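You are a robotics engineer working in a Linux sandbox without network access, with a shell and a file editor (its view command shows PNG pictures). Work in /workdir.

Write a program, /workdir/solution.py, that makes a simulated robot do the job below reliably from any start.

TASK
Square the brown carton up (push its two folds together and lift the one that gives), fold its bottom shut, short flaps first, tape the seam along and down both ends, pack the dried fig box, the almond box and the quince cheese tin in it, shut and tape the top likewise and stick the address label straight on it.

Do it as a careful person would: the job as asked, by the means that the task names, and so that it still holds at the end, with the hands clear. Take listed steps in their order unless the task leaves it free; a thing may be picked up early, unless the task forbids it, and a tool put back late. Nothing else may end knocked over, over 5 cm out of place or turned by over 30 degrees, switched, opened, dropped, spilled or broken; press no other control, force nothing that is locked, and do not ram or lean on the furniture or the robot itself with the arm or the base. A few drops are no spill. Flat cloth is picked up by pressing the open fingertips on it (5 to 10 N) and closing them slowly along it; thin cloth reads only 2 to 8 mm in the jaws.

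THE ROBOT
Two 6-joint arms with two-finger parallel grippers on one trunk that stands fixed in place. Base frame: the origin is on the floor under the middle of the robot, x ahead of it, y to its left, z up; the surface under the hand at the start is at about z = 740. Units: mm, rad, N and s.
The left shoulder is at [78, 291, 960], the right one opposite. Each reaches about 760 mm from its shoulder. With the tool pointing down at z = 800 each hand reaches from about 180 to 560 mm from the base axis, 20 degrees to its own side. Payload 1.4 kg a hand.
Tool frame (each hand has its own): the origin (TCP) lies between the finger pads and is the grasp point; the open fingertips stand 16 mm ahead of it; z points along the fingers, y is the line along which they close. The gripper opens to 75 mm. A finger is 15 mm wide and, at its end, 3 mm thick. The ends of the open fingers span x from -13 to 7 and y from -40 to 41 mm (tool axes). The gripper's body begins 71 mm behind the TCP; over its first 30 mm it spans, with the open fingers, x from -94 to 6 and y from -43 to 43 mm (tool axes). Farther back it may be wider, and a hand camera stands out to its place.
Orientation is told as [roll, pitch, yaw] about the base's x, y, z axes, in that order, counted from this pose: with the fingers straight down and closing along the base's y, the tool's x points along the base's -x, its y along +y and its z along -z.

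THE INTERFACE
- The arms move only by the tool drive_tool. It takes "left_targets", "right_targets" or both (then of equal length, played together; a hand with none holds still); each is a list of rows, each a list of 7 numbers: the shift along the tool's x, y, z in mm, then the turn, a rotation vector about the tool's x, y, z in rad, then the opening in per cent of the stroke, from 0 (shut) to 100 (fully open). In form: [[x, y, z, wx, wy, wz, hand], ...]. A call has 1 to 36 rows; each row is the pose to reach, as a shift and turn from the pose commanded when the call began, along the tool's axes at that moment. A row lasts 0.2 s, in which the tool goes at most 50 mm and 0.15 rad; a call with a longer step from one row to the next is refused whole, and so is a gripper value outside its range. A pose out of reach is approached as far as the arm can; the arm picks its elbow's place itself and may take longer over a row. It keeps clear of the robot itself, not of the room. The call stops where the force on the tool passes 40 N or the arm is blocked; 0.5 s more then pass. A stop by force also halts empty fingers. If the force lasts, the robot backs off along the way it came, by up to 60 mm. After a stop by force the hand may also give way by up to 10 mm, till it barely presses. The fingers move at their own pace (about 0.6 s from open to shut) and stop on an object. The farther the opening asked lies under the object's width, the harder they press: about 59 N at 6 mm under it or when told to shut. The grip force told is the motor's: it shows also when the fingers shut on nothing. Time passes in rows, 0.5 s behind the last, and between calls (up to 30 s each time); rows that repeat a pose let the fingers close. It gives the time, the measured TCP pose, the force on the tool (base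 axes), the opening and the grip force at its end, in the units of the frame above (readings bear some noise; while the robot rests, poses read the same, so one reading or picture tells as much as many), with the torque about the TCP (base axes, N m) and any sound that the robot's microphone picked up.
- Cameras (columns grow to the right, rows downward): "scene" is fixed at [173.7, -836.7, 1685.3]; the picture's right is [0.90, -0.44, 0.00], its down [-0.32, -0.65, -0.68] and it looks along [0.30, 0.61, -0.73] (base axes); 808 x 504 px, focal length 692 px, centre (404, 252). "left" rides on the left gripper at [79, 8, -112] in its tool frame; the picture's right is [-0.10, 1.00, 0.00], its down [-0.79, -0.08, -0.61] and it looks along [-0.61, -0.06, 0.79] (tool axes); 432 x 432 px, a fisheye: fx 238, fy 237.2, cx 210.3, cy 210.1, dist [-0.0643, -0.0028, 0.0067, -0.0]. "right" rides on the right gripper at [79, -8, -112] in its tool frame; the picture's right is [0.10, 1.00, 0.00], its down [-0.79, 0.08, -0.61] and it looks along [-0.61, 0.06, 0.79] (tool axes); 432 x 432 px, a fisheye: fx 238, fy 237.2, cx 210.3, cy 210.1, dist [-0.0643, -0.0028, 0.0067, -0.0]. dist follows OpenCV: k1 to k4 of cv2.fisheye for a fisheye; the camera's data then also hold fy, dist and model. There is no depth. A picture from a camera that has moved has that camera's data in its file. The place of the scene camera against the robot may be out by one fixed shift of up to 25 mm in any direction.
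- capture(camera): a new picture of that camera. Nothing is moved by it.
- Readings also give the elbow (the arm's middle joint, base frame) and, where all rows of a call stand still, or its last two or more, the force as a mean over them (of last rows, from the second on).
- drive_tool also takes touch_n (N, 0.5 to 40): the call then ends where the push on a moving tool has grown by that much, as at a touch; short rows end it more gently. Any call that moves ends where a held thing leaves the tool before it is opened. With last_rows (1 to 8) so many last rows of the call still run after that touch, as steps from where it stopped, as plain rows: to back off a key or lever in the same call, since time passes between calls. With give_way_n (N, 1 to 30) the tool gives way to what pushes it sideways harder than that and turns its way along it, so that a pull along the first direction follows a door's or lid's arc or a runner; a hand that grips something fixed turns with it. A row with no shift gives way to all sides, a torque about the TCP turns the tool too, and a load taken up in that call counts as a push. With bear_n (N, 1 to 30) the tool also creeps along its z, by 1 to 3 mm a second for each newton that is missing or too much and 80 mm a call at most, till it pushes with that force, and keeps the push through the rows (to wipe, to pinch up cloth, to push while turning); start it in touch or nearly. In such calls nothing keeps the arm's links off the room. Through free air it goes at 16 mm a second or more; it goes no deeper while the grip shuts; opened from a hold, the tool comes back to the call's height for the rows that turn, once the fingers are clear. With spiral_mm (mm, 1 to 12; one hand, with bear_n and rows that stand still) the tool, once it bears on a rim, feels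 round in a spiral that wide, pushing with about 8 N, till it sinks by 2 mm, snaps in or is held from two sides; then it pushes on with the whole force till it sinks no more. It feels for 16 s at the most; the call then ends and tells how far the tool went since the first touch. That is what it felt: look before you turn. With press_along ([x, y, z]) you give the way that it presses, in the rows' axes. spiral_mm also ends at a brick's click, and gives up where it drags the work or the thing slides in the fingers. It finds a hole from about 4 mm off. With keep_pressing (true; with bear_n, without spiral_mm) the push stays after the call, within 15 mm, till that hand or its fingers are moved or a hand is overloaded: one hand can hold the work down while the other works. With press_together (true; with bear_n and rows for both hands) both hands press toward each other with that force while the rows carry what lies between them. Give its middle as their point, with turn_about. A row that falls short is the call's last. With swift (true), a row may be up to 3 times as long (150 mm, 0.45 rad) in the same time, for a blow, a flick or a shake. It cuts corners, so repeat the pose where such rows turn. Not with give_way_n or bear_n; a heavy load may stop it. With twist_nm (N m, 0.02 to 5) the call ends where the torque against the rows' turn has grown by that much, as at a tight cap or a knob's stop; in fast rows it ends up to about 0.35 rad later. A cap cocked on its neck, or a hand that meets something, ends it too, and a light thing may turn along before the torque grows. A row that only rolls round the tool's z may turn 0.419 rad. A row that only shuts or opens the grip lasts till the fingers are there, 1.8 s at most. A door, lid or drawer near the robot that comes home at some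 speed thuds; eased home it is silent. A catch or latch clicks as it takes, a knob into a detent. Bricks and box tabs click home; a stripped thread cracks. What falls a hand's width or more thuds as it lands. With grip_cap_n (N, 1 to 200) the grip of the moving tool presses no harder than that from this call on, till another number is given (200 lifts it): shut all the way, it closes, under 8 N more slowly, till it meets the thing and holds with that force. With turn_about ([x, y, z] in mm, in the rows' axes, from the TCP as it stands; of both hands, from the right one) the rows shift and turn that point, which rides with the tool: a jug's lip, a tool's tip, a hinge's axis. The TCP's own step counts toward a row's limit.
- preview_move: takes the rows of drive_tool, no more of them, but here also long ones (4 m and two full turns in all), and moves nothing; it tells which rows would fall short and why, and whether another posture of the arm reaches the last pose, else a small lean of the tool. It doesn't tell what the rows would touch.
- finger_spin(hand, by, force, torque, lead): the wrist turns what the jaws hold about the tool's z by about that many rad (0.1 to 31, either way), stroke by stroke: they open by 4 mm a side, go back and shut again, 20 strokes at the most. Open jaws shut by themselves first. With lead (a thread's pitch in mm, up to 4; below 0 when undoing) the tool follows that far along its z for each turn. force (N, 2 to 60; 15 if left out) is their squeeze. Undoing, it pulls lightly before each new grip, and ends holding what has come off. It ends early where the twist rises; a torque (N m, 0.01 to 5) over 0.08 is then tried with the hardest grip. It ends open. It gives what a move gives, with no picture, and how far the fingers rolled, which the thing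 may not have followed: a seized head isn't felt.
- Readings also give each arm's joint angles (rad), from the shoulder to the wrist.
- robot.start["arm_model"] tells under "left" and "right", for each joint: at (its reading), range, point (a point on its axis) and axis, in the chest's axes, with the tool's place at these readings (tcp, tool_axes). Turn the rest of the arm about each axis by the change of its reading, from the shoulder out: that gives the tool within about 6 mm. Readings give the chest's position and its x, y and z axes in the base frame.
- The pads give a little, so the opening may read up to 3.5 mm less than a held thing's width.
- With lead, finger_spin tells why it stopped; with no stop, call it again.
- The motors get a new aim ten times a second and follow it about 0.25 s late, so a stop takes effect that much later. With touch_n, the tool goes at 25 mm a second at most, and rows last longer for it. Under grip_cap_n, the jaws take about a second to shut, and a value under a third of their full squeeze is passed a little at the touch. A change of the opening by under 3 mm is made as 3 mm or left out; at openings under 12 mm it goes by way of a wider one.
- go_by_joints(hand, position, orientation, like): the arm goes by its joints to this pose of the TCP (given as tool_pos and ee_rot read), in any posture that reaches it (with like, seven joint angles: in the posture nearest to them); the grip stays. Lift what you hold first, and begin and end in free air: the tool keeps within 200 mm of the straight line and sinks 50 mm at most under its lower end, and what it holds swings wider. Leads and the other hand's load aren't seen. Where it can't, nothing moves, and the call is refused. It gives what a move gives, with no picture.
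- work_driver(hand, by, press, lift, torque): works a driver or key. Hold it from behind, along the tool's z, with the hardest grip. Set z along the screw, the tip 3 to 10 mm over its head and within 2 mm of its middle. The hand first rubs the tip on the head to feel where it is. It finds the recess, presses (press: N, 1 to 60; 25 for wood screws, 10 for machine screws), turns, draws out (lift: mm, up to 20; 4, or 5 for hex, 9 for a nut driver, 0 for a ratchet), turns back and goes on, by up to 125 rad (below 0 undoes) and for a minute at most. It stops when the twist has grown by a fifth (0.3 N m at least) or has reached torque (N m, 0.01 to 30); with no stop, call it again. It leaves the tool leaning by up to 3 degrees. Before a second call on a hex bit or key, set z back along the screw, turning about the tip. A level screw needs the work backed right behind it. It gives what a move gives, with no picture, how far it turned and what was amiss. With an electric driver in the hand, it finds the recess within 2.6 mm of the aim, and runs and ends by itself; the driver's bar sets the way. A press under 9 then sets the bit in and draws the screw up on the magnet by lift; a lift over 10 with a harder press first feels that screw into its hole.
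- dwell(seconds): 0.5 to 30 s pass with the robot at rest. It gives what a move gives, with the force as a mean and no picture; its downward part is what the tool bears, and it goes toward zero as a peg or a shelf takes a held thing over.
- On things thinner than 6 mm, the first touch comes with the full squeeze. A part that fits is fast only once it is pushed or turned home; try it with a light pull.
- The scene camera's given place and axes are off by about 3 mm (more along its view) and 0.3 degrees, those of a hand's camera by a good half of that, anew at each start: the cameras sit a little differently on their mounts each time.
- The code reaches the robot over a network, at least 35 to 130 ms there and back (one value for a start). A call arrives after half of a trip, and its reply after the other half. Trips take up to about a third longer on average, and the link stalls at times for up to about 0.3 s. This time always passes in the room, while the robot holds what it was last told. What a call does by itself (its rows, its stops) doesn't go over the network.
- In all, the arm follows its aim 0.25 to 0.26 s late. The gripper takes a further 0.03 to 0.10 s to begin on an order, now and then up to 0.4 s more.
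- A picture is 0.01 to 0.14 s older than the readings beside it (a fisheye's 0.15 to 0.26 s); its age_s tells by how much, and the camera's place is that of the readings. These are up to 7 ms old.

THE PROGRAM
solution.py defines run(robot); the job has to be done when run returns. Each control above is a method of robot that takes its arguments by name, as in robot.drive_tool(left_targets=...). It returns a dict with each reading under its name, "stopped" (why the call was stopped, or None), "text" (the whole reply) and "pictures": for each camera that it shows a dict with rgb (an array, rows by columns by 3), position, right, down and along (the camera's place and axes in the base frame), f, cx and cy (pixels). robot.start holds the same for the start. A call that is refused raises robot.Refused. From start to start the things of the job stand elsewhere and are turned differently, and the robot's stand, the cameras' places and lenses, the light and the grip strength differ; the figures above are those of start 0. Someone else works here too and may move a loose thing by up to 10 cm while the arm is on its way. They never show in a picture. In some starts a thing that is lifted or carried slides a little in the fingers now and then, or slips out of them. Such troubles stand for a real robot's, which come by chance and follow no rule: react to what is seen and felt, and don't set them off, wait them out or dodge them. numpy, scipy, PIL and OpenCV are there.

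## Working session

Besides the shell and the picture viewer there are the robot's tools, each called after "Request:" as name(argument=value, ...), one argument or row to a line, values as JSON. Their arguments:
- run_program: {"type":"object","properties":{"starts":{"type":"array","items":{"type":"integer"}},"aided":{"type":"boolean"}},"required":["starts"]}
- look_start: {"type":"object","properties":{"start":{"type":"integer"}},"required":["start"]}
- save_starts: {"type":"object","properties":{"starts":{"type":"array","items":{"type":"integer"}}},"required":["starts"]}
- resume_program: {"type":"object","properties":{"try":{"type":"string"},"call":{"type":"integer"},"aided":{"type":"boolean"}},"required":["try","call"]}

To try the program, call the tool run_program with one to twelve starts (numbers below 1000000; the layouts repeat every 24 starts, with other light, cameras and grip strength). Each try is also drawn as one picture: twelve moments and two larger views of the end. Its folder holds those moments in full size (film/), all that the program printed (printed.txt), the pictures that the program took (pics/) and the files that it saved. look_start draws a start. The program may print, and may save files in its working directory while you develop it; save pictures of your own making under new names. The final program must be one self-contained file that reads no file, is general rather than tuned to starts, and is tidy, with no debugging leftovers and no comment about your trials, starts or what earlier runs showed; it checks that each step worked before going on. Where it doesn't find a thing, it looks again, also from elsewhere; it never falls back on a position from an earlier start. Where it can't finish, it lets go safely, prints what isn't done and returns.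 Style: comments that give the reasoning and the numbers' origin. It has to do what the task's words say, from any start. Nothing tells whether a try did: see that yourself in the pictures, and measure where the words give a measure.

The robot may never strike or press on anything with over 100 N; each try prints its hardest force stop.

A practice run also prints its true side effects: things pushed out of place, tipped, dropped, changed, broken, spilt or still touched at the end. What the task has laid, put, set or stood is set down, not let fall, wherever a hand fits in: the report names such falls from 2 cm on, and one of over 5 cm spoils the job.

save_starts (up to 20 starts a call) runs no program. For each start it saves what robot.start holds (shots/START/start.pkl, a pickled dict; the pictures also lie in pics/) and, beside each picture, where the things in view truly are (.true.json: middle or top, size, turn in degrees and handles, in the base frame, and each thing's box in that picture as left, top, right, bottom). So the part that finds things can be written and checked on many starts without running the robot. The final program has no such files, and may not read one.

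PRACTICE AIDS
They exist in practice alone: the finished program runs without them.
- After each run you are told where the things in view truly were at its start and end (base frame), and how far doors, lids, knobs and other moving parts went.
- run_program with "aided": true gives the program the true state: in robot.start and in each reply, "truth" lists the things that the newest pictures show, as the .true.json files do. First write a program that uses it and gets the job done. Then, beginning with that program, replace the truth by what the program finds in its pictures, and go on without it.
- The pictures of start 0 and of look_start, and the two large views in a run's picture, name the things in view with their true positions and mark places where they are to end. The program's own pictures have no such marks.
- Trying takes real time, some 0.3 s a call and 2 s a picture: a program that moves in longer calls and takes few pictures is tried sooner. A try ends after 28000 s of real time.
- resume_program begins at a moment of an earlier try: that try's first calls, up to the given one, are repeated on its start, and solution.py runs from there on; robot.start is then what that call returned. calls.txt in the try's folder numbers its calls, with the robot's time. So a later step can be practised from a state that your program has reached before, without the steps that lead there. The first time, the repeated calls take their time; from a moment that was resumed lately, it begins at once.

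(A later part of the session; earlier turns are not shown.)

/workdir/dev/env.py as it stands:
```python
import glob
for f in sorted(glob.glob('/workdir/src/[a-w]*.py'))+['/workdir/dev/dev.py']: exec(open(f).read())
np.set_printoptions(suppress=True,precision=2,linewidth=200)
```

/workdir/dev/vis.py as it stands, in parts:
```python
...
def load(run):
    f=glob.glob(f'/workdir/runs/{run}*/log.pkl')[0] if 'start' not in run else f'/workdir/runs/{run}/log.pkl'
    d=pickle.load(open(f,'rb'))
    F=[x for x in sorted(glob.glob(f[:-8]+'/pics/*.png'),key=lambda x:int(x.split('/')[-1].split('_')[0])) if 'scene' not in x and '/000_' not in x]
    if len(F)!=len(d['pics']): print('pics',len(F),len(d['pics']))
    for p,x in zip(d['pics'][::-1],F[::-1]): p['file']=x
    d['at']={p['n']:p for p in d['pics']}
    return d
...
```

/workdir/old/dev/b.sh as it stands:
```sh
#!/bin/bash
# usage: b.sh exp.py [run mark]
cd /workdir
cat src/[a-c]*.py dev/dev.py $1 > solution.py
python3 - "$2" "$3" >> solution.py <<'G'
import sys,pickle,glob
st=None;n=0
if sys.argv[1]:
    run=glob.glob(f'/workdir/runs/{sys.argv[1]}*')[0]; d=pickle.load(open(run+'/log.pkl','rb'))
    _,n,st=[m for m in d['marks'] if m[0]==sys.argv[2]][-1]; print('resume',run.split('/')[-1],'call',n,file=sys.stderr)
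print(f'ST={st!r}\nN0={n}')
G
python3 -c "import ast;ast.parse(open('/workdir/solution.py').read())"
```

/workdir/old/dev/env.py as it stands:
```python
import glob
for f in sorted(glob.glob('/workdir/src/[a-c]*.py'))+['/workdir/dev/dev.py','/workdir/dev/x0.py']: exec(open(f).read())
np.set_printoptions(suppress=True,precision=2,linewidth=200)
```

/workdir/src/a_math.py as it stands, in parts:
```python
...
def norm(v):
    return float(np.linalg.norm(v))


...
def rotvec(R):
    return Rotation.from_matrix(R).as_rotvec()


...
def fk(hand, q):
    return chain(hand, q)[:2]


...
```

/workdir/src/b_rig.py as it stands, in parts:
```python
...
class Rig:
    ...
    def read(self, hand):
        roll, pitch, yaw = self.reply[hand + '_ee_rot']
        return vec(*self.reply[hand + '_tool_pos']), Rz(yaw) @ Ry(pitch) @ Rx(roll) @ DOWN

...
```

```bash
cd /workdir && ls runs | tail -8; ls runs/064_start4; sed -n 300,395p runs/064_start4/calls.txt | cut -c1-200; cat dev/L; cat dev/tp.py
```

```text
062_start4
062_start7
063_start0
063_start4
063_start7
064_start1
064_start4
064_start7
calls.txt
film
film.png
log.pkl
log.txt
pics
printed.txt
solution.py
300 722.5 s drive_tool
301 726.4 s drive_tool
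302 730.0 s drive_tool
303 731.0 s drive_tool
304 731.0 s capture
305 733.8 s drive_tool
306 734.8 s dwell
307 734.9 s capture
308 737.6 s drive_tool
309 738.6 s drive_tool
310 740.8 s drive_tool
311 741.9 s drive_tool
312 743.5 s drive_tool
313 747.5 s drive_tool
314 750.3 s drive_tool
315 754.2 s drive_tool
316 755.2 s drive_tool
317 755.2 s capture
318 759.8 s drive_tool
319 761.8 s drive_tool
320 762.9 s dwell
321 762.9 s capture
322 767.7 s drive_tool
323 769.6 s drive_tool
324 770.6 s drive_tool
325 772.0 s drive_tool
326 774.8 s drive_tool
327 776.2 s drive_tool
328 777.2 s drive_tool
329 778.1 s drive_tool
330 778.2 s capture
331 779.5 s drive_tool
332 780.7 s drive_tool
333 782.5 s drive_tool
334 784.5 s drive_tool
335 786.4 s drive_tool
336 789.9 s drive_tool
337 792.5 s drive_tool
338 796.5 s drive_tool
339 798.5 s drive_tool
340 799.6 s dwell
341 799.7 s capture
342 804.9 s drive_tool
343 809.0 s drive_tool
344 810.8 s drive_tool
345 811.9 s dwell
346 812.0 s capture
347 813.6 s go_by_joints
348 815.2 s drive_tool
349 819.6 s drive_tool
350 823.6 s drive_tool
351 825.6 s drive_tool
352 826.6 s dwell
353 826.7 s capture
354 827.8 s go_by_joints
355 829.7 s drive_tool
356 830.7 s drive_tool
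357 831.8 s dwell
358 831.8 s capture
359 833.0 s go_by_joints
360 834.5 s drive_tool
361 838.5 s drive_tool
362 840.5 s drive_tool
363 841.7 s drive_tool
364 841.7 s capture
365 846.1 s drive_tool
366 848.0 s drive_tool
367 849.1 s dwell
368 849.2 s capture
369 853.7 s drive_tool
370 855.7 s drive_tool
371 856.9 s drive_tool
372 858.1 s drive_tool
373 860.9 s drive_tool
374 862.3 s drive_tool
375 863.7 s drive_tool
376 867.4 s drive_tool
377 871.4 s drive_tool
378 873.4 s drive_tool
379 874.5 s dwell
380 874.5 s capture
381 879.5 s drive_tool
382 883.5 s drive_tool
383 885.3 s drive_tool
384 886.4 s dwell
385 886.4 s capture
386 888.2 s go_by_joints
387 890.1 s drive_tool
388 894.5 s drive_tool
389 898.5 s drive_tool
390 900.3 s drive_tool
391 901.4 s dwell
392 901.4 s capture
#!/bin/bash
# L run [from-pattern] : compact log
f=/workdir/runs/$1/log.txt
awk -v p="${2:-survey}" '$0~p{s=1} s' $f | grep -vE '^ *choose . (1.00|-125|-333)|^shift_open' | sed -E 's/ tilt 90//; s/ +/ /g; s/ LOW.*//; s/\[ /[/g' | cut -c1-${3:-150}
# tp.py run_startN first last : the roller per call, in the frame of the carton as last seen before `first`
exec(open('/workdir/dev/vis.py').read())
d=load(sys.argv[1]); a,b=int(sys.argv[2]),int(sys.argv[3])
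p=[p for p in d['pics'] if p['n']>a][0]; c=Carton(**p['prior']); q=[p for p in d['pics'] if p['n']<=b and p['arm']['holding']=='gun'][-1]
q=[x for x in d['pics'] if x['cam']=='right' and x['n']>a and x['arm']['holding']=='gun'][0]; c=Carton(**q['prior'])
A=Arm('right'); A.__dict__.update(q['arm']); mid,S=seam(c); L={l['n']:l['r'] for l in d['log']}
print('grip',A.grip[0],np.round(rotvec(A.grip[1]@WORK[1].T)/DEG,1),'skew',round(c.skew/DEG,1))
for l in d['plays']:
    if a<=l['n']<=b and l['h']=='right':
        qq=l['read']+A.offset-PLAY*l['sense']; P,R=A.pose(qq); Gm=R@A.grip[1].T; ax=S@Gm[:,2]; r=L[l['n']]
        print(l['n'],np.round(S@(P+R@A.spot-mid)).astype(int),'miss',np.round(S@l['miss']).astype(int),'push',np.round(S@l['push'],1)[[0,2]],'axle t,z',np.round(np.arcsin(ax[[0,2]])/DEG,1),'tilt',round(np.arctan2(-(S@Gm[:,0])[0],-(S@Gm[:,0])[2])/DEG),r.get('heard') or '')
if len(sys.argv)>4:
  for l in d['plays']:
    if int(sys.argv[4])<=l['n']<=int(sys.argv[5]) and l['h']=='right':
        qq=l['read']+A.offset; tq=(l['sent']-l['read'])*STIFFNESS-joint_torque('right',qq,l['load'][0]*Z,l['load'][1])
        J=np.array([joint_torque('right',qq,e,A.spot) for e in S]).T; W=1/(DRAG*STIFFNESS); f=np.linalg.lstsq(J*W[:,None],tq*W,rcond=None)[0]
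        print(l['n'],'tq',np.round(tq,2),'f',np.round(f,1),'res/drag',np.round((tq-J@f)*W,1),'sense',np.round(l['sense']).astype(int),L[l['n']]['right_wrist_force'])
```

```bash
cd /workdir && cat dev/dev.py; cat dev/vis.py; cat dev/b.sh
```

```text
# ================= dev only
import pickle, contextlib, time as _time
CAL6={'left': {'off': [0.003, 0.01336, -0.00106, 0.05125, 0.0129, -0.01617], 'base': [13.87, 1.57, 0.2], 'eye': [-0.78425, 0.1867, -1.87198, -0.00441, -0.00619, 0.00025]}, 'right': {'off': [0.01306, 0.00241, -0.00057, -0.0752, 0.02708, 0.02859], 'base': [-16.36, -1.68, 5.19], 'eye': [-0.72112, 0.49226, 0.93442, -0.00329, -0.0062, 0.00042]}}
KNOWN={'arm_model','stopped','text','time','chest position','chest axes','pictures','truth','taken','stops so far'}
LOG=dict(log=[],pics=[],marks=[])
def things(t):
    if isinstance(t,dict): t=t.get('things',t)
    return {x['name']:x for x in t or []}
OCREASE={'front':55.5,'back':55.5,'left':52.,'right':52.}; OWALLS=('front','left','back','right'); OEND={'bottom':-1,'top':1}
class OldCarton:
    """Frame: x from the bottom to the top, y along the front wall toward the left wall, z from front to back.

    The origin is where the middle will be once it is square, fixed to the front wall.
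    """

    def __init__(self, p, R, skew=np.pi / 2, flaps=None):
        self.p, self.R, self.skew = p, R, skew
        self.flaps = dict(flaps or {(e, w): 0.0 for e in OEND for w in OWALLS})

    def copy(self, **change):
        twin = OldCarton(self.p, self.R, self.skew, self.flaps)
        twin.__dict__.update(change)
        return twin

    def place(self, x, y, z):
        return self.p + self.R @ vec(x, y, z)

    def wall(self, name):
        """Middle, direction along it, outward normal and length of a wall, in the base frame."""
        rise = vec(0, -np.cos(self.skew), np.sin(self.skew))
        a, b = vec(0, LONG / 2, -SHORT / 2), vec(0, -LONG / 2, -SHORT / 2)
        start, end = {'front': (b, a), 'left': (a, a + rise * SHORT), 'back': (a + rise * SHORT, b + rise * SHORT),
                      'right': (b + rise * SHORT, b)}[name]
        along = unit(end - start)
        out = np.cross(along, X)
        return self.p + self.R @ ((start + end + out * BOARD) / 2), self.R @ along, self.R @ out, norm(end - start)

    def hinge(self, end, name):
        """Middle of a flap's crease, the flap's direction when open, and the wall's outward normal."""
        middle, _, out, _ = self.wall(name)
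        up = self.R[:, 0] * OEND[end]
        return middle + up * OCREASE[name], up, out

    def on_flap(self, end, name, angle, radius, lift=0.0):
        """A point at this radius from the crease, `lift` off the flap's outer face, with the flap at this angle."""
        crease, up, out = self.hinge(end, name)
        c, s = np.cos(angle), np.sin(angle)
        return crease + (up * c - out * s) * radius + (out * c + up * s) * (lift + BOARD / 2)

    def panels(self):
        """The twelve boards as boxes: first axis away from the carton's middle, second along the wall."""
        boxes = {}
        for name in OWALLS:
            middle, along, out, length = self.wall(name)
            boxes[name] = Box(middle, np.column_stack([self.R[:, 0], along, out]), (2 * OCREASE[name], length, BOARD))
            for end in OEND:
                crease, up, _ = self.hinge(end, name)
                c, s = np.cos(self.flaps[end, name]), np.sin(self.flaps[end, name])
                R = np.column_stack([up * c - out * s, along, out * c + up * s])
                boxes[end, name] = Box(crease + R[:, 0] * FLAP / 2, R, (FLAP, length - 6, BOARD))
        return boxes

    def boxes(self):
        return list(self.panels().values())

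def old_carton(T):
    c=OldCarton(np.zeros(3),np.eye(3)); c.known=set()
    for w in ('right','left','back'):
        t=T.get(f'brown carton {w} wall')
        if t: c.skew=(180-t['now'] if w=='back' else t['now'])*DEG
    A=[];B=[]
    for e in OEND:
        for w in OWALLS:
            t=T.get(f'brown carton {w} {e} flap')
            if t:
                c.known.add((e,w)); c.flaps[e,w]=t['now']*DEG; A+=[c.hinge(e,w)[0],c.panels()[e,w].centre]; B+=[t['pivot'],t['centre']]
    for w in OWALLS[1:]:
        t=T.get(f'brown carton {w} wall')
        if t: A.append(c.wall(w)[0]); B.append(t['centre'])
    if len(A)<4: return None
    A=np.array(A);B=np.array(B,float); r,_=Rotation.align_vectors(B-B.mean(0),A-A.mean(0)); c.R=r.as_matrix(); c.p=B.mean(0)-c.R@A.mean(0)
    return c
def true_carton(T,like=None):
    "new-frame carton; labelled as near to `like` as can be"
    o=old_carton(T or {})
    if o is None: return None
    L=like.R if like else (np.eye(3) if abs(o.R[2,0])>.7 else Ry(-np.pi/2))
    Rs=[np.column_stack([np.cross(o.R[:,1]*sy,o.R[:,0]*sz),o.R[:,1]*sy,o.R[:,0]*sz]) for sy in(1,-1) for sz in(1,-1)]
    R=max(Rs,key=lambda R:np.trace(L.T@R)); f,b=o.wall('front')[0],o.wall('back')[0]; d=R.T@(b-f); d*=np.sign(d[0])
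    c=Carton((f+b)/2,R,np.arctan2(d[0]-BOARD,-d[1]),like.flaps if like else None); c.known=set()
    for w in WALLS:
        ow=min(OWALLS,key=lambda k:norm(o.wall(k)[0]-c.wall(w)[0]))
        for e in (UP,LOW):
            oe='top' if (o.R[:,0]@R[:,2])*e>0 else 'bottom'
            if (oe,ow) in o.known: c.flaps[e,w]=o.flaps[oe,ow]; c.known.add((e,w))
    known=c.known; del c.known; true_carton.known=known
    return c
def tell(c,known=None,low=True):
    if c is None: return '-'
    f=lambda e:' '.join(f"{w[0]}{c.flaps[e,w]/DEG:.0f}" if known is None or (e,w) in known else w[0]+'?' for w in WALLS)
    tilt=np.arccos(np.clip(c.R[2,2],-1,1))/DEG
    return f"c={np.round(c.p).astype(int)} yaw {c.yaw/DEG:.1f} skew {c.skew/DEG:.0f}"+(f" tilt {tilt:.0f}" if tilt>1.5 else '')+f" UP {f(UP)}"+(f" LOW {f(LOW)}" if low else '')
def brief(t,like=None):
    c=true_carton(things(t),like); return tell(c,true_carton.known if c else None)
NAMES={'fig':'dried fig box','almond':'almond box','tin':'quince cheese tin','label':'address label','gun':'red tape gun','leaflet':'leaflet'}
def gun_truth(T):
    t=T['red tape gun']; R=Rz(t['yaw']*DEG); return vec(*t['centre'])+R@vec(36.5,10.5,0),R
def truepose(T,n):
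    t=T.get(NAMES[n])
    if not t: return None
    if n=='gun': p,R=gun_truth(T); return p,heading(R[:,0])
    a=t['yaw']*DEG+(SQUARE if n in('label','leaflet') else 0); p=vec(*t['centre'])
    if n=='leaflet': p=p-level(a)*96.5; p[2]=741
    return p,a
class Spy:
    """wraps the robot: logs every call"""
    def __init__(s,robot): s.robot=robot; s.start=robot.start; s.Refused=robot.Refused; s.n=0; s.truth={}; s.t=0
    def __getattr__(s,name):
        def call(**kw):
            r=getattr(s.robot,name)(**kw); s.n+=1; s.t=r.get('time',s.t)
            LOG['log'].append(dict(name=name,n=s.n,r={k:v for k,v in r.items() if k not in('pictures','truth','text')},kw={k:v for k,v in kw.items() if 'targets' not in k}))
            for k in r:
                if (k not in KNOWN and not k.startswith(('left','right','stopped'))) or 'short' in k or 'out of reach' in k:
                    if r[k] not in('rip','rip, rip'): print(f'   >> #{s.n} t={s.t:.0f}',k,':',str(r[k])[:160])
            if r.get('stopped'): print(f'   STOP #{s.n}',r['stopped'][:110])
            if name=='capture': s.truth=things(r.get('truth'))
            return r
        return call
G=dict(gauge=np.zeros(3),depth=0,rig=None,quiet=False)
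def show(g,h,tag=''):
    p,R=g.at(h); a=g.arm[h]; c,Q=a.aim; s=a.spot
    print(f"   {tag:8s} {h[0]} spot {np.round(p+R@s)} err {np.round(p+R@s-c-Q@s,1)} {np.round(rotvec(R@Q.T)/DEG,1)} w {g.opening(h)}")
def keep(g,name,more=None):
    st=pickle.dumps(dict(arm={h:g.arm[h].__dict__ for h in HANDS},c=g.carton and g.carton.__dict__,table=g.table.__dict__,
        things={k:(b.p,b.yaw) if isinstance(b,Thing) else b.__dict__ for k,b in g.things.items()},more=more,gauge=G['gauge'],extra={k:getattr(g,k) for k in getattr(g,'KEEP',())}))
    LOG['marks'].append((name,g.robot.n,st)); print(f'== mark {name} call {g.robot.n} t={g.reply["time"]:.0f} cpu {_time.process_time():.0f}')
def _box(d): return Box(d['centre'],d['R'],d['half']*2)
def restore(robot,st):
    if not st: G['rig']=Rig(robot); return G['rig']
    g=Rig.__new__(Rig); g.touched=set(); g.robot,g.reply,g.rng,g.arm=robot,robot.start,np.random.default_rng(0),{h:Arm(h) for h in HANDS}
    for h in HANDS: g.arm[h].__dict__.update(st['arm'][h])
    g.carton=Carton(**st['c']); g.table=_box(st['table']); g.more=st['more']; G['gauge']=st['gauge']; g.__dict__.update(st['extra'])
    g.things={k:_box(v) if isinstance(v,dict) else Thing(k,*v) for k,v in st['things'].items()}; G['rig']=g
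    return g
def _fmt(a):
    if isinstance(a,Thing): return f'{a.name}@{np.round(a.p[:2]).astype(int)}{a.yaw/DEG:.0f}'
    if isinstance(a,Carton): return f'carton@{np.round(a.p[:2]).astype(int)}'
    if isinstance(a,(list,tuple)): return '('+' '.join(map(_fmt,a))+')' if len(a)<7 else '..'
    if isinstance(a,np.ndarray): return str(np.round(a).astype(int)) if a.ndim==1 else 'R'
    if isinstance(a,float): return f'{a/DEG:.0f}d' if abs(a)<3.3 else f'{a:.0f}'
    return str(a) if isinstance(a,(str,int,np.integer)) else '.'
def hooks():
    N=globals()
    def patch(name,make): N[name]=make(N[name])
    def traced(f):
        def w(g,*a,**k):
            print(f"{'  '*G['depth']}{f.__name__} {' '.join(map(_fmt,a))} t={g.robot.t:.0f} #{g.robot.n}"); G['depth']+=1
            try: return f(g,*a,**k)
            finally: G['depth']-=1
        return w
    for n in TRACED:
        if n in N: patch(n,traced)
    def _snap(f):
        def w(g,h,*a):
            p=f(g,h,*a); A=g.arm[h]
            LOG['pics'].append(dict(n=g.robot.n,cam=h,data={k:v for k,v in p.data.items() if k!='rgb'},arm=pickle.loads(pickle.dumps(A.__dict__)),reading=p.reading,free=np.packbits(p.free),
                truth=list(g.robot.truth.values()),prior=g.carton and dict(g.carton.__dict__),at={k:g.at(k) for k in HANDS},things={k:(b.p,b.yaw) for k,b in g.things.items() if isinstance(b,Thing)})); return p
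        return w
    def _in(f):
        def w(p,c,*a):
            fit=f(p,c,*a); g=G['rig']; t=true_carton(g.robot.truth,fit.carton if fit else c); kn=true_carton.known if t else None
            txt=f'     [#{g.robot.n} {p.hand[0]}] '+(f'{tell(fit.carton,None,False)} m{fit.matched:.0f} s{fit.share:.2f}' if fit else 'NO FIT')
            if t and fit:
                k=fit.carton; txt+=f" | err {np.round(k.p-t.p-G['gauge']).astype(int)} {np.round(rotvec(k.R@t.R.T)/DEG,1)} sk{(k.skew-t.skew)/DEG:.0f} "+' '.join(f'{(k.flaps[UP,w]-t.flaps[UP,w])/DEG:.0f}' if (UP,w) in kn else '?' for w in WALLS)
            elif t: txt+=' | true '+tell(t,kn)
            print(txt); return fit
        return w
    def _look(f):
        def w(g,h):
            T=set(g.touched); k=f(g,h); t=true_carton(g.robot.truth,k)
            if T and t: print('      =>',' '.join(f"{x} {k.flaps[UP,x]/DEG:.0f} (true {t.flaps[UP,x]/DEG:.0f})" for x in T))
            return k
        return w
    def _locate(f):
        def w(P,n,*a):
            r=f(P,n,*a); g=G['rig']; t=truepose(g.robot.truth,n)
            if len(P)==1 or not r: print(f'     [#{g.robot.n}]',_fmt(r) if r else n+' NONE',*(['err',np.round(r.p-t[0]-G['gauge'],1),round(wrap(r.yaw-t[1],np.pi)/DEG*(n!='tin'),1)] if r and t else []))
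            return r
        return w
    def _survey(f):
        def w(g):
            f(g); T={}
            for p in LOG['pics']: T.update(things(p['truth']))
            t=true_carton(T,g.carton)
            if t: G['gauge']=(g.carton.p-t.p)*vec(1,1,0)
            print('   gauge',np.round(G['gauge']),'carton',_fmt(g.carton),round(g.carton.yaw/DEG),'table x>%.0f y %.0f..%.0f'%(g.table.centre[0]-g.table.half[0],g.table.centre[1]-g.table.half[1],g.table.centre[1]+g.table.half[1]),' '.join(map(_fmt,g.things.values())))
        return w
    def _choose(f):
        def w(g,h,*a,**k):
            r=f(g,h,*a,**k)
            if r[0]<.95 or not G['quiet']: print(f"{'  '*G['depth']} choose {h[0]} {r[0]:.2f} {_fmt(r[1])}")
            return r
        return w
    def _recover(f):
        def w(g):
            import sys; print('  !!RETRY',str(sys.exc_info()[1])[:120]); f(g)
        return w
    if not DRY: patch('snap',_snap); patch('carton_in',_in); patch('carton_near',_in); patch('locate',_locate); patch('look',_look); patch('survey',_survey)
    def _go(f):
        def w(g,*a,**k):
            import sys
            f(g,*a,**k); fr=sys._getframe(1)
            while fr.f_code.co_name in('move','shift','roll','grip_flap','leave_flap','w'): fr=fr.f_back
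            if fr.f_code.co_name in PEEK and not DRY:
                g.robot.capture(camera='scene'); t=true_carton(g.robot.truth,g.carton); s=''
                for h in HANDS:
                    if k.get(h) is not None:
                        s+=f' {h[0]} miss {np.round(g.miss(h),1)} {np.round(rotvec(g.at(h)[1]@g.arm[h].aim[1].T)/DEG).astype(int)} w{g.opening(h):.0f}'
                        if t: s+=f" rel {np.round(Rz(-t.yaw)@(g.point(h,g.arm[h].spot)-G['gauge']-t.p),1)}"
                print(f'      .{fr.f_lineno} #{g.robot.n}',tell(t,true_carton.known if t else None,False),'|'+s)
        return w
    Rig.go=_go(Rig.go)
    def _play(f):
        def w(g,rows):
            import sys
            f(g,rows); fr=sys._getframe(1); who=[]
            while fr and len(who)<5: who.append(fr.f_code.co_name); fr=fr.f_back
            for h in rows:
                a=g.arm[h]; LOG.setdefault('plays',[]).append(dict(n=g.robot.n,h=h,who=who,sent=ik(h,*a.sent)[0],read=ik(h,*g.read(h))[0],sense=a.sense.copy(),trim=a.trim.copy(),push=a.push.copy(),load=a.load,miss=g.miss(h),width=a.width))
        return w
    Rig.play=_play(Rig.play)
    patch('recover',_recover); Rig.choose=_choose(Rig.choose)
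TRACED='survey park_gun set_aside take put drag taped square stand_up shift_open crease overbend bend_long hold_shut hold_beside tape lay_tape tumble pack stick_label return_gun search'.split()
DRY=False
def run(robot):
    np.set_printoptions(suppress=True,precision=2,linewidth=200); cv2.setNumThreads(1)
    spy=Spy(robot); spy.n=N0; hooks()
    with open('log.txt','w') as f, contextlib.redirect_stdout(f):
        try: exp(restore(spy,pickle.loads(ST) if ST else None))
        except Exception:
            import traceback; print(''.join(traceback.format_exc().splitlines(True)[-7:]))
        finally: print(f'END t={spy.t:.0f} calls {spy.n} cpu {_time.process_time():.0f}'); pickle.dump(LOG,open('log.pkl','wb'))
exec(open('/workdir/dev/env.py').read())
import sys,time
from PIL import Image
cv2.setNumThreads(1)
def load(run):
    f=glob.glob(f'/workdir/runs/{run}*/log.pkl')[0] if 'start' not in run else f'/workdir/runs/{run}/log.pkl'
    d=pickle.load(open(f,'rb'))
    F=[x for x in sorted(glob.glob(f[:-8]+'/pics/*.png'),key=lambda x:int(x.split('/')[-1].split('_')[0])) if 'scene' not in x and '/000_' not in x]
    if len(F)!=len(d['pics']): print('pics',len(F),len(d['pics']))
    for p,x in zip(d['pics'][::-1],F[::-1]): p['file']=x
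    d['at']={p['n']:p for p in d['pics']}
    return d
def rgb(p):
    if 'rgb' in p: return p['rgb']
    return np.array(Image.open(p['file']).convert('RGB'))
def picture(p,arms=None):
    h=p['cam']; a=arms[h] if arms else Arm(h)
    if 'rgb' not in p:
        a.__dict__.update(p['arm']); pic=Picture(dict(p['data'],rgb=rgb(p)),a,p['reading'],(np.zeros((1,3)),np.zeros(1))); pic.free=np.unpackbits(p['free']).reshape(432,432)>0; return pic
    B=[]
    for k in HANDS:
        c,r=arm_balls(k,p['q'][k],p['gap'][k]); B.append((c+p['at'][k][0]-fk(k,p['q'][k])[0],r))
    a.shift=p['at'][h][0]-fk(h,p['q'][h])[0]; P,R=p['at'][h]; a.fixing=(p['position']-P)@R,R.T@camera_axes(p)
    return Picture(p,a,p['q'][h],(np.vstack([b[0] for b in B]),np.concatenate([b[1] for b in B])))
def alltruth(d):
    T={}
    for p in ([d['start']] if 'start' in d else [])+d['pics'][:14]: T.update(things(p['truth']))
    return T
def draw(pic,shapes,colour='brown',k=2,text='',edges=False):
    im=cv2.resize(pic.data['rgb'],None,fx=k,fy=k,interpolation=cv2.INTER_CUBIC)
    f=cv2.resize(pic.free.astype(np.uint8),None,fx=k,fy=k,interpolation=0); im[(f==0),2]=np.clip(im[(f==0),2].astype(int)+50,0,255)
    px=lambda u:(int((u[0]+.5)*k),int((u[1]+.5)*k))
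    if edges:
        for u in pic.edges(colour)[0][1:]: im[min(px(u)[1],432*k-1),min(px(u)[0],432*k-1)]=(0,255,255)
    for s in shapes:
        col=colour
        if isinstance(s[0],str): col,s=s
        P,T,S=s; v=visible(pic,col,P,T,S); uv,n,w=pic.trace(P[v],T[v]); m=pic.misses(col,uv,n)[1]
        for u,mm in zip(uv,m): cv2.circle(im,px(u),1,(0,255,0) if mm<1.5 else (255,0,0),-1)
    cv2.putText(im,text,(4,18),0,.6,(255,255,0),2); return im
def sheet(ims,cols):
    rows=[np.hstack(ims[i:i+cols]) for i in range(0,len(ims),cols)]; W=max(r.shape[1] for r in rows)
    Image.fromarray(np.vstack([np.pad(r,((0,0),(0,W-r.shape[1]),(0,0))) for r in rows])).save('/workdir/v/s.png')
#!/bin/bash
# usage: b.sh exp.py|stage [run mark]
cd /workdir
if [ -f "$1" ]; then cat src/[a-w]*.py dev/dev.py dev/z3.py $1 > solution.py; else (cat src/[a-w]*.py dev/dev.py dev/z3.py; echo "def exp(g): stages(g,'$1')") > solution.py; fi
python3 - "$2" "$3" >> solution.py <<'G'
import sys,pickle,glob
st=None;n=0
if sys.argv[1]:
    run=glob.glob(f'/workdir/runs/{sys.argv[1]}' if 'start' in sys.argv[1] else f'/workdir/runs/{sys.argv[1]}*')[0]; d=pickle.load(open(run+'/log.pkl','rb'))
    _,n,st=[m for m in d['marks'] if m[0]==sys.argv[2]][-1]; print('resume',run.split('/')[-1],'call',n,file=sys.stderr)
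import os; print(f'ST={st!r}\nN0={n}\nPEEK={os.environ.get("PEEK","").split()}')
G
python3 -c "import ast;ast.parse(open('/workdir/solution.py').read())"
```

```bash
cd /workdir && export OMP_NUM_THREADS=1 && dev/L 064_start4 'mark blong' 190 | head -50; python3 - <<'E'
import pickle,numpy as np
np.set_printoptions(suppress=True,precision=2,linewidth=200)
d=pickle.load(open('runs/064_start4/log.pkl','rb'))
for l in d['log']:
    if l['n'] in (328,329,331,332,333,334,335,336,337,347,348,354,355,374,375,387):
        r=l['r']; print(l['n'],l['name'],np.array(r['right_joint angles']),r['right_grip_width'],np.array(r['right_wrist_force']),np.array(r['right_moment']),(r.get('stopped') or '')[:150],r.get('heard'))
E
```

```text
== mark blong call 299 t=717 cpu 27
tape ([442 -80] 7d) t=717 #299
 take right gun ([-80 -28 -6] R) t=717 #299
 [#304] gun NONE
 search right gun [418 -586 769] t=731 #304
 [#307] gun@[423 -583]35 err [-5.3 -2.6 -0.7] -0.4
 hold_shut t=750 #314
 [#317 l] NO FIT | true c=[451 -60 871] yaw 5.5 skew 88 UP n46 l96 f38 r93
 [#321 l] c=[436 -69 871] yaw 4.9 skew 88 UP n47 l98 f40 r96 m186 s0.70 | err [4 -4 -1] [0.1 0.3 -0.5] sk-0 1 1 2 3
 lay_tape t=778 #330
 >> #335 t=786 heard : rip, snap
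 STOP #335 stopped in row 4 (right hand): the arm was blocked; the commanded pose is now the measured one
 !!RETRY stopped in row 4 (right hand): the arm was blocked; the commanded pose is now the measured one
 [#341 l] c=[440 -75 870] yaw 4.0 skew 88 UP n54 l98 f78 r96 m148 s0.65 | err [4 -4 -1] [0.1 0.3 -0.3] sk-0 1 1 25 3
 [#346 l] c=[440 -72 871] yaw 4.4 skew 87 UP n51 l98 f73 r96 m175 s0.84 | err [5 -1 -1] [-0.1 0.8 0.1] sk-1 -3 1 20 3
 => near 51 (true 53) far 75 (true 53)
 STOP #348 stopped in row 2 (right hand): the arm was blocked; the commanded pose is now the measured one
 !!RETRY stopped in row 2 (right hand): the arm was blocked; the commanded pose is now the measured one
 [#353 l] c=[440 -75 871] yaw 4.1 skew 87 UP n52 l98 f78 r96 m142 s0.63 | err [5 -4 -1] [0.1 0.4 -0.2] sk-1 -1 1 25 3
 STOP #355 stopped in row 4 (right hand): the arm was blocked; the commanded pose is now the measured one
 !!RETRY stopped in row 4 (right hand): the arm was blocked; the commanded pose is now the measured one
 [#358 l] c=[439 -75 870] yaw 3.9 skew 87 UP n53 l98 f78 r96 m141 s0.63 | err [4 -4 -1] [0. 0.3 -0.4] sk-1 -0 1 25 3
 hold_shut t=834 #360
 [#364 l] NO FIT | true c=[454 -65 871] yaw 4.3 skew 88 UP n53 l96 f53 r93
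 [#368 l] c=[440 -74 871] yaw 3.9 skew 88 UP n54 l98 f79 r96 m145 s0.65 | err [4 -3 -1] [0.1 0.3 -0.4] sk-0 1 1 25 3
 STOP #375 stopped in row 2 (right hand): the arm was blocked; the commanded pose is now the measured one
 !!RETRY stopped in row 2 (right hand): the arm was blocked; the commanded pose is now the measured one
 [#380 l] c=[448 -78 871] yaw 3.5 skew 88 UP n48 l97 f78 r96 m123 s0.68 | err [5 -3 -1] [-0.4 0.4 -0.2] sk-1 -5 1 24 3
 [#385 l] c=[447 -77 871] yaw 3.8 skew 87 UP n53 l98 f74 r96 m147 s0.82 | err [5 -1 0] [-0.2 1. 0.1] sk-1 -0 2 21 3
 => near 51 (true 53) far 77 (true 53)
 STOP #387 stopped in row 4 (right hand): the arm was blocked; the commanded pose is now the measured one
 !!RETRY stopped in row 4 (right hand): the arm was blocked; the commanded pose is now the measured one
 [#392 l] c=[448 -79 871] yaw 3.5 skew 87 UP n52 l97 f79 r96 m134 s0.75 | err [5 -3 -1] [-0.1 0.3 -0.3] sk-1 -1 1 25 3
 ~~~~^^^^^^^^^^^^
 File "solution.py", line 2546, in w
 try: return f(g,*a,**k)
 ~^^^^^^^^^^
 File "solution.py", line 634, in tries
 raise GiveUp(str(last))
<run_path>.GiveUp: stopped in row 4 (right hand): the arm was blocked; the commanded pose is now the measured one

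END t=901 calls 392 cpu 35
328 drive_tool [ 0.14 -0.2   0.    2.73 -1.33  1.58  0.04] 21.7 [-4.  -1.6 -3.5] [0.12 0.01 0.08]  None
329 drive_tool [ 0.14 -0.2   0.    2.73 -1.31  1.58  0.04] 21.7 [-3.4 -0.3 -4.7] [ 0.14 -0.06 -0.04]  None
331 drive_tool [ 0.25 -0.23  0.    2.73 -1.26  1.73 -0.  ] 21.7 [ 3.6  0.4 -5.1] [ 0.14 -0.03  0.05]  None
332 drive_tool [ 0.28 -0.23  0.    2.74 -1.26  1.76 -0.01] 21.7 [-0.2 -1.1 -1.9] [ 0.12 -0.05  0.08]  None
333 drive_tool [ 0.33 -0.21  0.    2.73 -1.26  1.8   0.  ] 21.7 [-2.8 -8.1 -7. ] [-0.77 -0.13  0.04]  rip
334 drive_tool [ 0.35 -0.31  0.    2.66 -1.12  1.81 -0.02] 21.7 [-1.3 -6.9 -7.4] [-0.82 -0.06  0.03]  rip
335 drive_tool [ 0.35 -0.34  0.    2.62 -0.93  1.84 -0.04] 21.7 [ 0.  0. -2.] [ 0.04 -0.06 -0.08] stopped in row 4 (right hand): the arm was blocked; the commanded pose is now the measured one rip, snap
336 drive_tool [ 0.35 -0.34  0.    2.62 -0.93  1.84 -0.03] 21.7 [-0.4  0.  -2. ] [ 0.05 -0.04 -0.01]  None
337 drive_tool [ 0.09 -0.47  0.    2.61 -0.92  1.58  0.04] 21.7 [ 1.7 -0.1 -7.5] [ 0.08 -0.07 -0.06]  None
347 go_by_joints [ 0.09 -0.46  0.    2.6  -0.84  1.58  0.02] 21.7 [-2.8  0.6 -6.1] [ 0.13 -0.1  -0.06]  None
348 drive_tool [ 0.05 -0.23  0.    2.75 -1.17  1.51  0.07] 21.7 [-1.2 -0.1 -0.8] [ 0.06 -0.14 -0.01] stopped in row 2 (right hand): the arm was blocked; the commanded pose is now the measured one None
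354 go_by_joints [ 0.04 -0.21  0.    2.76 -1.09  1.51  0.07] 21.7 [ 0.  -0.1 -4.4] [ 0.05 -0.23 -0.01]  None
355 drive_tool [ 0.04 -0.24  0.    2.74 -1.16  1.5   0.06] 21.7 [ 0.   0.4 -0.1] [ 0.02 -0.14 -0.03] stopped in row 4 (right hand): the arm was blocked; the commanded pose is now the measured one None
374 drive_tool [ 0.04 -0.25  0.    2.73 -1.27  1.52  0.06] 21.7 [ 1.   0.  -6.5] [0.11 0.05 0.05]  None
375 drive_tool [ 0.12 -0.24  0.    2.75 -1.17  1.58  0.04] 21.7 [ 0.3 -0.5 -1.6] [ 0.08 -0.1   0.02] stopped in row 2 (right hand): the arm was blocked; the commanded pose is now the measured one None
387 drive_tool [ 0.04 -0.2   0.    2.73 -1.18  1.51  0.05] 21.7 [ 0.4 -0.1 -1.7] [ 0.11 -0.12  0.02] stopped in row 4 (right hand): the arm was blocked; the commanded pose is now the measured one None
```

View /workdir/runs/064_start4/film.png

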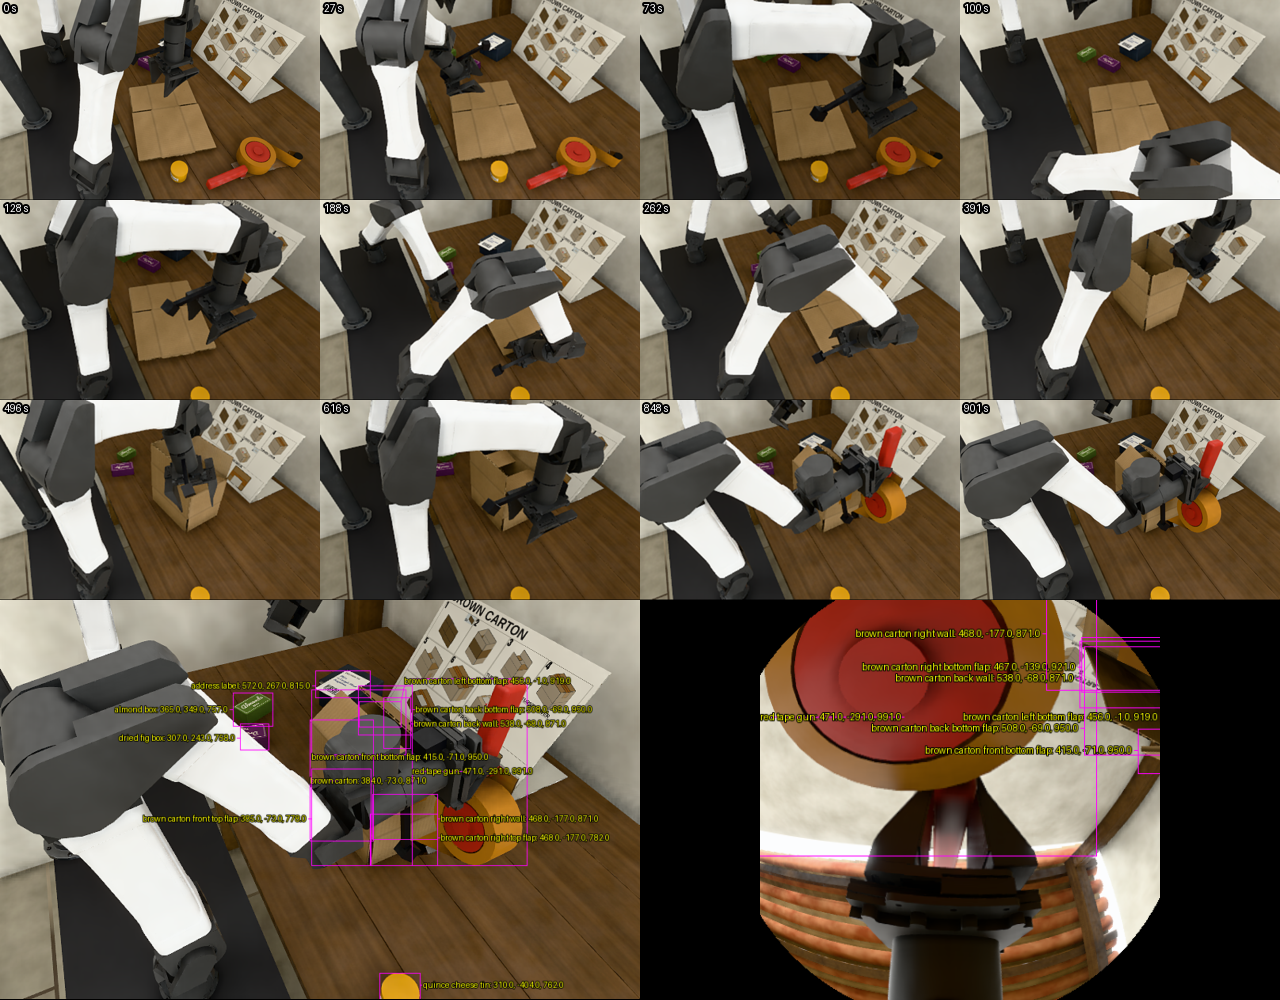

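```bash
cd /workdir && export OMP_NUM_THREADS=1 && cat > /tmp/a.py <<'E'
exec(open('/workdir/dev/vis.py').read())
rows=[]
for f in sorted(glob.glob('/workdir/runs/0[4-6]*/log.pkl')):
    try: d=pickle.load(open(f,'rb'))
    except Exception as e: continue
    for l in d.get('plays',[]):
        (p,R),(q,Q)=fk(l['h'],l['sent']),fk(l['h'],l['read'])
        rows.append((norm(p-q),norm(rotvec(R@Q.T)),f.split('/')[-2],l['n'],l['h'],np.round(p-q),np.round(l['sent']-l['read'],3),l['who'][2:4]))
print(len(rows))
for r in sorted(rows,key=lambda r:-r[0])[:14]: print(round(r[0],1),round(r[1],3),*r[2:])
print()
for r in sorted(rows,key=lambda r:-r[1])[:14]: print(round(r[0],1),round(r[1],3),*r[2:])
print()
for r in rows:
    if r[2]=='064_start4' and r[4]=='right' and r[3]>=310: print(round(r[0],1),round(r[1],3),*r[2:])
E
python3 /tmp/a.py; grep -h "blocked" runs/*/log.txt runs/*/printed.txt | grep STOP | wc -l;  grep "STOP.*blocked" runs/*/log.txt | cut -c1-90 | tail -30
```

```text
1975
124.6 0.367 064_start1 516 left [ -33.   56. -106.] [-0.    0.1   0.09  0.17  0.08 -0.04] ['move', 'hold_beside']
108.9 0.332 064_start4 374 left [-39.  45. -91.] [ 0.    0.11  0.13  0.08  0.08 -0.  ] ['move', 'hold_shut']
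105.4 0.342 064_start4 376 left [  -3.    1. -105.] [ 0.04  0.27 -0.17  0.23  0.1  -0.01] ['move', 'back_off']
98.1 0.305 064_start4 373 left [-35.  42. -81.] [0.   0.09 0.12 0.08 0.08 0.  ] ['move', 'hold_shut']
94.2 0.275 064_start1 451 left [-33.  39. -79.] [ 0.    0.09  0.1   0.08 -0.01 -0.02] ['move', 'hold_beside']
84.9 0.271 064_start1 550 left [-30.  38. -70.] [-0.    0.07  0.07  0.12  0.06 -0.01] ['move', 'hold_shut']
84.3 0.267 064_start1 491 left [-29.  38. -69.] [-0.    0.07  0.08  0.12  0.06 -0.01] ['move', 'hold_shut']
80.2 0.297 063_start0 205 left [-25.  11. -75.] [0.   0.06 0.04 0.18 0.01 0.03] ['move', 'bend_long']
77.5 0.25 063_start0 268 left [-33.  32. -62.] [ 0.    0.09  0.07  0.09 -0.02 -0.02] ['move', 'hold_beside']
76.9 0.214 062_start3 144 left [-35.  31. -61.] [-0.    0.09  0.04  0.03 -0.15  0.04] ['move', 'square']
76.9 0.287 064_start1 243 left [-17.   8. -75.] [0.01 0.05 0.04 0.17 0.03 0.03] ['move', 'bend_long']
76.9 0.307 063_start7 232 right [-3. 36. 68.] [ 0.03 -0.04 -0.04 -0.14 -0.1   0.11] ['move', 'roll']
76.5 0.332 064_start4 383 left [  1. -11. -76.] [-0.02  0.21 -0.14  0.32 -0.15  0.11] ['look', 'w']
75.8 0.286 062_start3 241 left [-23.  10. -72.] [0.01 0.06 0.04 0.17 0.01 0.03] ['move', 'bend_long']

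124.6 0.367 064_start1 516 left [ -33.   56. -106.] [-0.    0.1   0.09  0.17  0.08 -0.04] ['move', 'hold_beside']
105.4 0.342 064_start4 376 left [  -3.    1. -105.] [ 0.04  0.27 -0.17  0.23  0.1  -0.01] ['move', 'back_off']
59.5 0.337 064_start4 390 left [-10.   5. -58.] [ 0.01  0.04 -0.13  0.67  0.17 -0.38] ['look', 'w']
76.5 0.332 064_start4 383 left [  1. -11. -76.] [-0.02  0.21 -0.14  0.32 -0.15  0.11] ['look', 'w']
108.9 0.332 064_start4 374 left [-39.  45. -91.] [ 0.    0.11  0.13  0.08  0.08 -0.  ] ['move', 'hold_shut']
53.5 0.323 064_start4 378 left [-12.   8. -51.] [-0.    0.02 -0.12  0.66  0.17 -0.37] ['look', 'w']
76.9 0.307 063_start7 232 right [-3. 36. 68.] [ 0.03 -0.04 -0.04 -0.14 -0.1   0.11] ['move', 'roll']
98.1 0.305 064_start4 373 left [-35.  42. -81.] [0.   0.09 0.12 0.08 0.08 0.  ] ['move', 'hold_shut']
80.2 0.297 063_start0 205 left [-25.  11. -75.] [0.   0.06 0.04 0.18 0.01 0.03] ['move', 'bend_long']
76.9 0.287 064_start1 243 left [-17.   8. -75.] [0.01 0.05 0.04 0.17 0.03 0.03] ['move', 'bend_long']
75.4 0.287 063_start7 186 left [-19.   8. -73.] [0.01 0.06 0.04 0.17 0.03 0.03] ['move', 'bend_long']
75.8 0.286 062_start3 241 left [-23.  10. -72.] [0.01 0.06 0.04 0.17 0.01 0.03] ['move', 'bend_long']
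73.8 0.282 062_start0 202 left [-22.   9. -70.] [0.01 0.05 0.04 0.17 0.02 0.03] ['move', 'bend_long']
74.1 0.281 062_start4 208 left [-17.   8. -72.] [0.01 0.05 0.04 0.17 0.03 0.03] ['move', 'bend_long']

13.0 0.026 064_start4 310 right [ -4.   5. -11.] [ 0.    0.01  0.02 -0.01  0.01  0.01] ['move', 'take']
24.5 0.052 064_start4 312 right [ 8. -3. 23.] [-0.   -0.04 -0.01  0.01 -0.03  0.  ] ['move', 'take']
43.5 0.151 064_start4 314 right [-9.  0. 43.] [ 0.01 -0.03 -0.02 -0.1   0.01 -0.01] ['tries', 'w']
40.4 0.133 064_start4 328 right [-2. -2. 40.] [-0.   -0.01 -0.04 -0.08  0.   -0.01] ['tape', 'tries']
39.0 0.124 064_start4 329 right [-1. -2. 39.] [-0.   -0.01 -0.04 -0.07  0.   -0.01] ['move', 'settle']
38.0 0.122 064_start4 331 right [-6. -3. 37.] [-0.   -0.03 -0.02 -0.07 -0.   -0.01] ['move', 'roll']
30.2 0.1 064_start4 332 right [-2. -1. 30.] [ 0.   -0.01 -0.02 -0.07  0.   -0.01] ['move', 'roll']
57.8 0.232 064_start4 333 right [-8. 23. 52.] [ 0.03 -0.01 -0.05 -0.11 -0.06  0.1 ] ['move', 'roll']
65.8 0.25 064_start4 334 right [-13.  21.  61.] [ 0.03 -0.03 -0.05 -0.11 -0.05  0.1 ] ['move', 'roll']
25.3 0.067 064_start4 337 right [-1. -1. 25.] [-0.   -0.01 -0.04  0.   -0.01 -0.04] ['move', 'back_off']
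52.1 0.172 064_start4 360 right [-9. -2. 51.] [-0.   -0.04 -0.03 -0.1   0.   -0.02] ['tries', 'w']
12
runs/008_start6/log.txt:   STOP stopped in row 7 (right hand): the arm was blocked (hand o
runs/027_start6/log.txt:   STOP #26 stopped in row 15 (right hand): the arm was blocked; t
runs/027_start6/log.txt:   STOP #41 stopped in row 13 (right hand): the arm was blocked; t
runs/033_start6/log.txt:   STOP #99 stopped in row 3 (left hand): the arm was blocked; the
runs/033_start6/log.txt:   STOP #102 stopped in row 7 (left hand): the arm was blocked; th
runs/041_start6/log.txt:   STOP #196 stopped in row 12 (right hand): the arm was blocked; 
runs/064_start1/log.txt:   STOP #345 stopped in row 36 (right hand): the arm was blocked; 
runs/064_start4/log.txt:   STOP #335 stopped in row 4 (right hand): the arm was blocked; t
runs/064_start4/log.txt:   STOP #348 stopped in row 2 (right hand): the arm was blocked; t
runs/064_start4/log.txt:   STOP #355 stopped in row 4 (right hand): the arm was blocked; t
runs/064_start4/log.txt:   STOP #375 stopped in row 2 (right hand): the arm was blocked; t
runs/064_start4/log.txt:   STOP #387 stopped in row 4 (right hand): the arm was blocked; t
```

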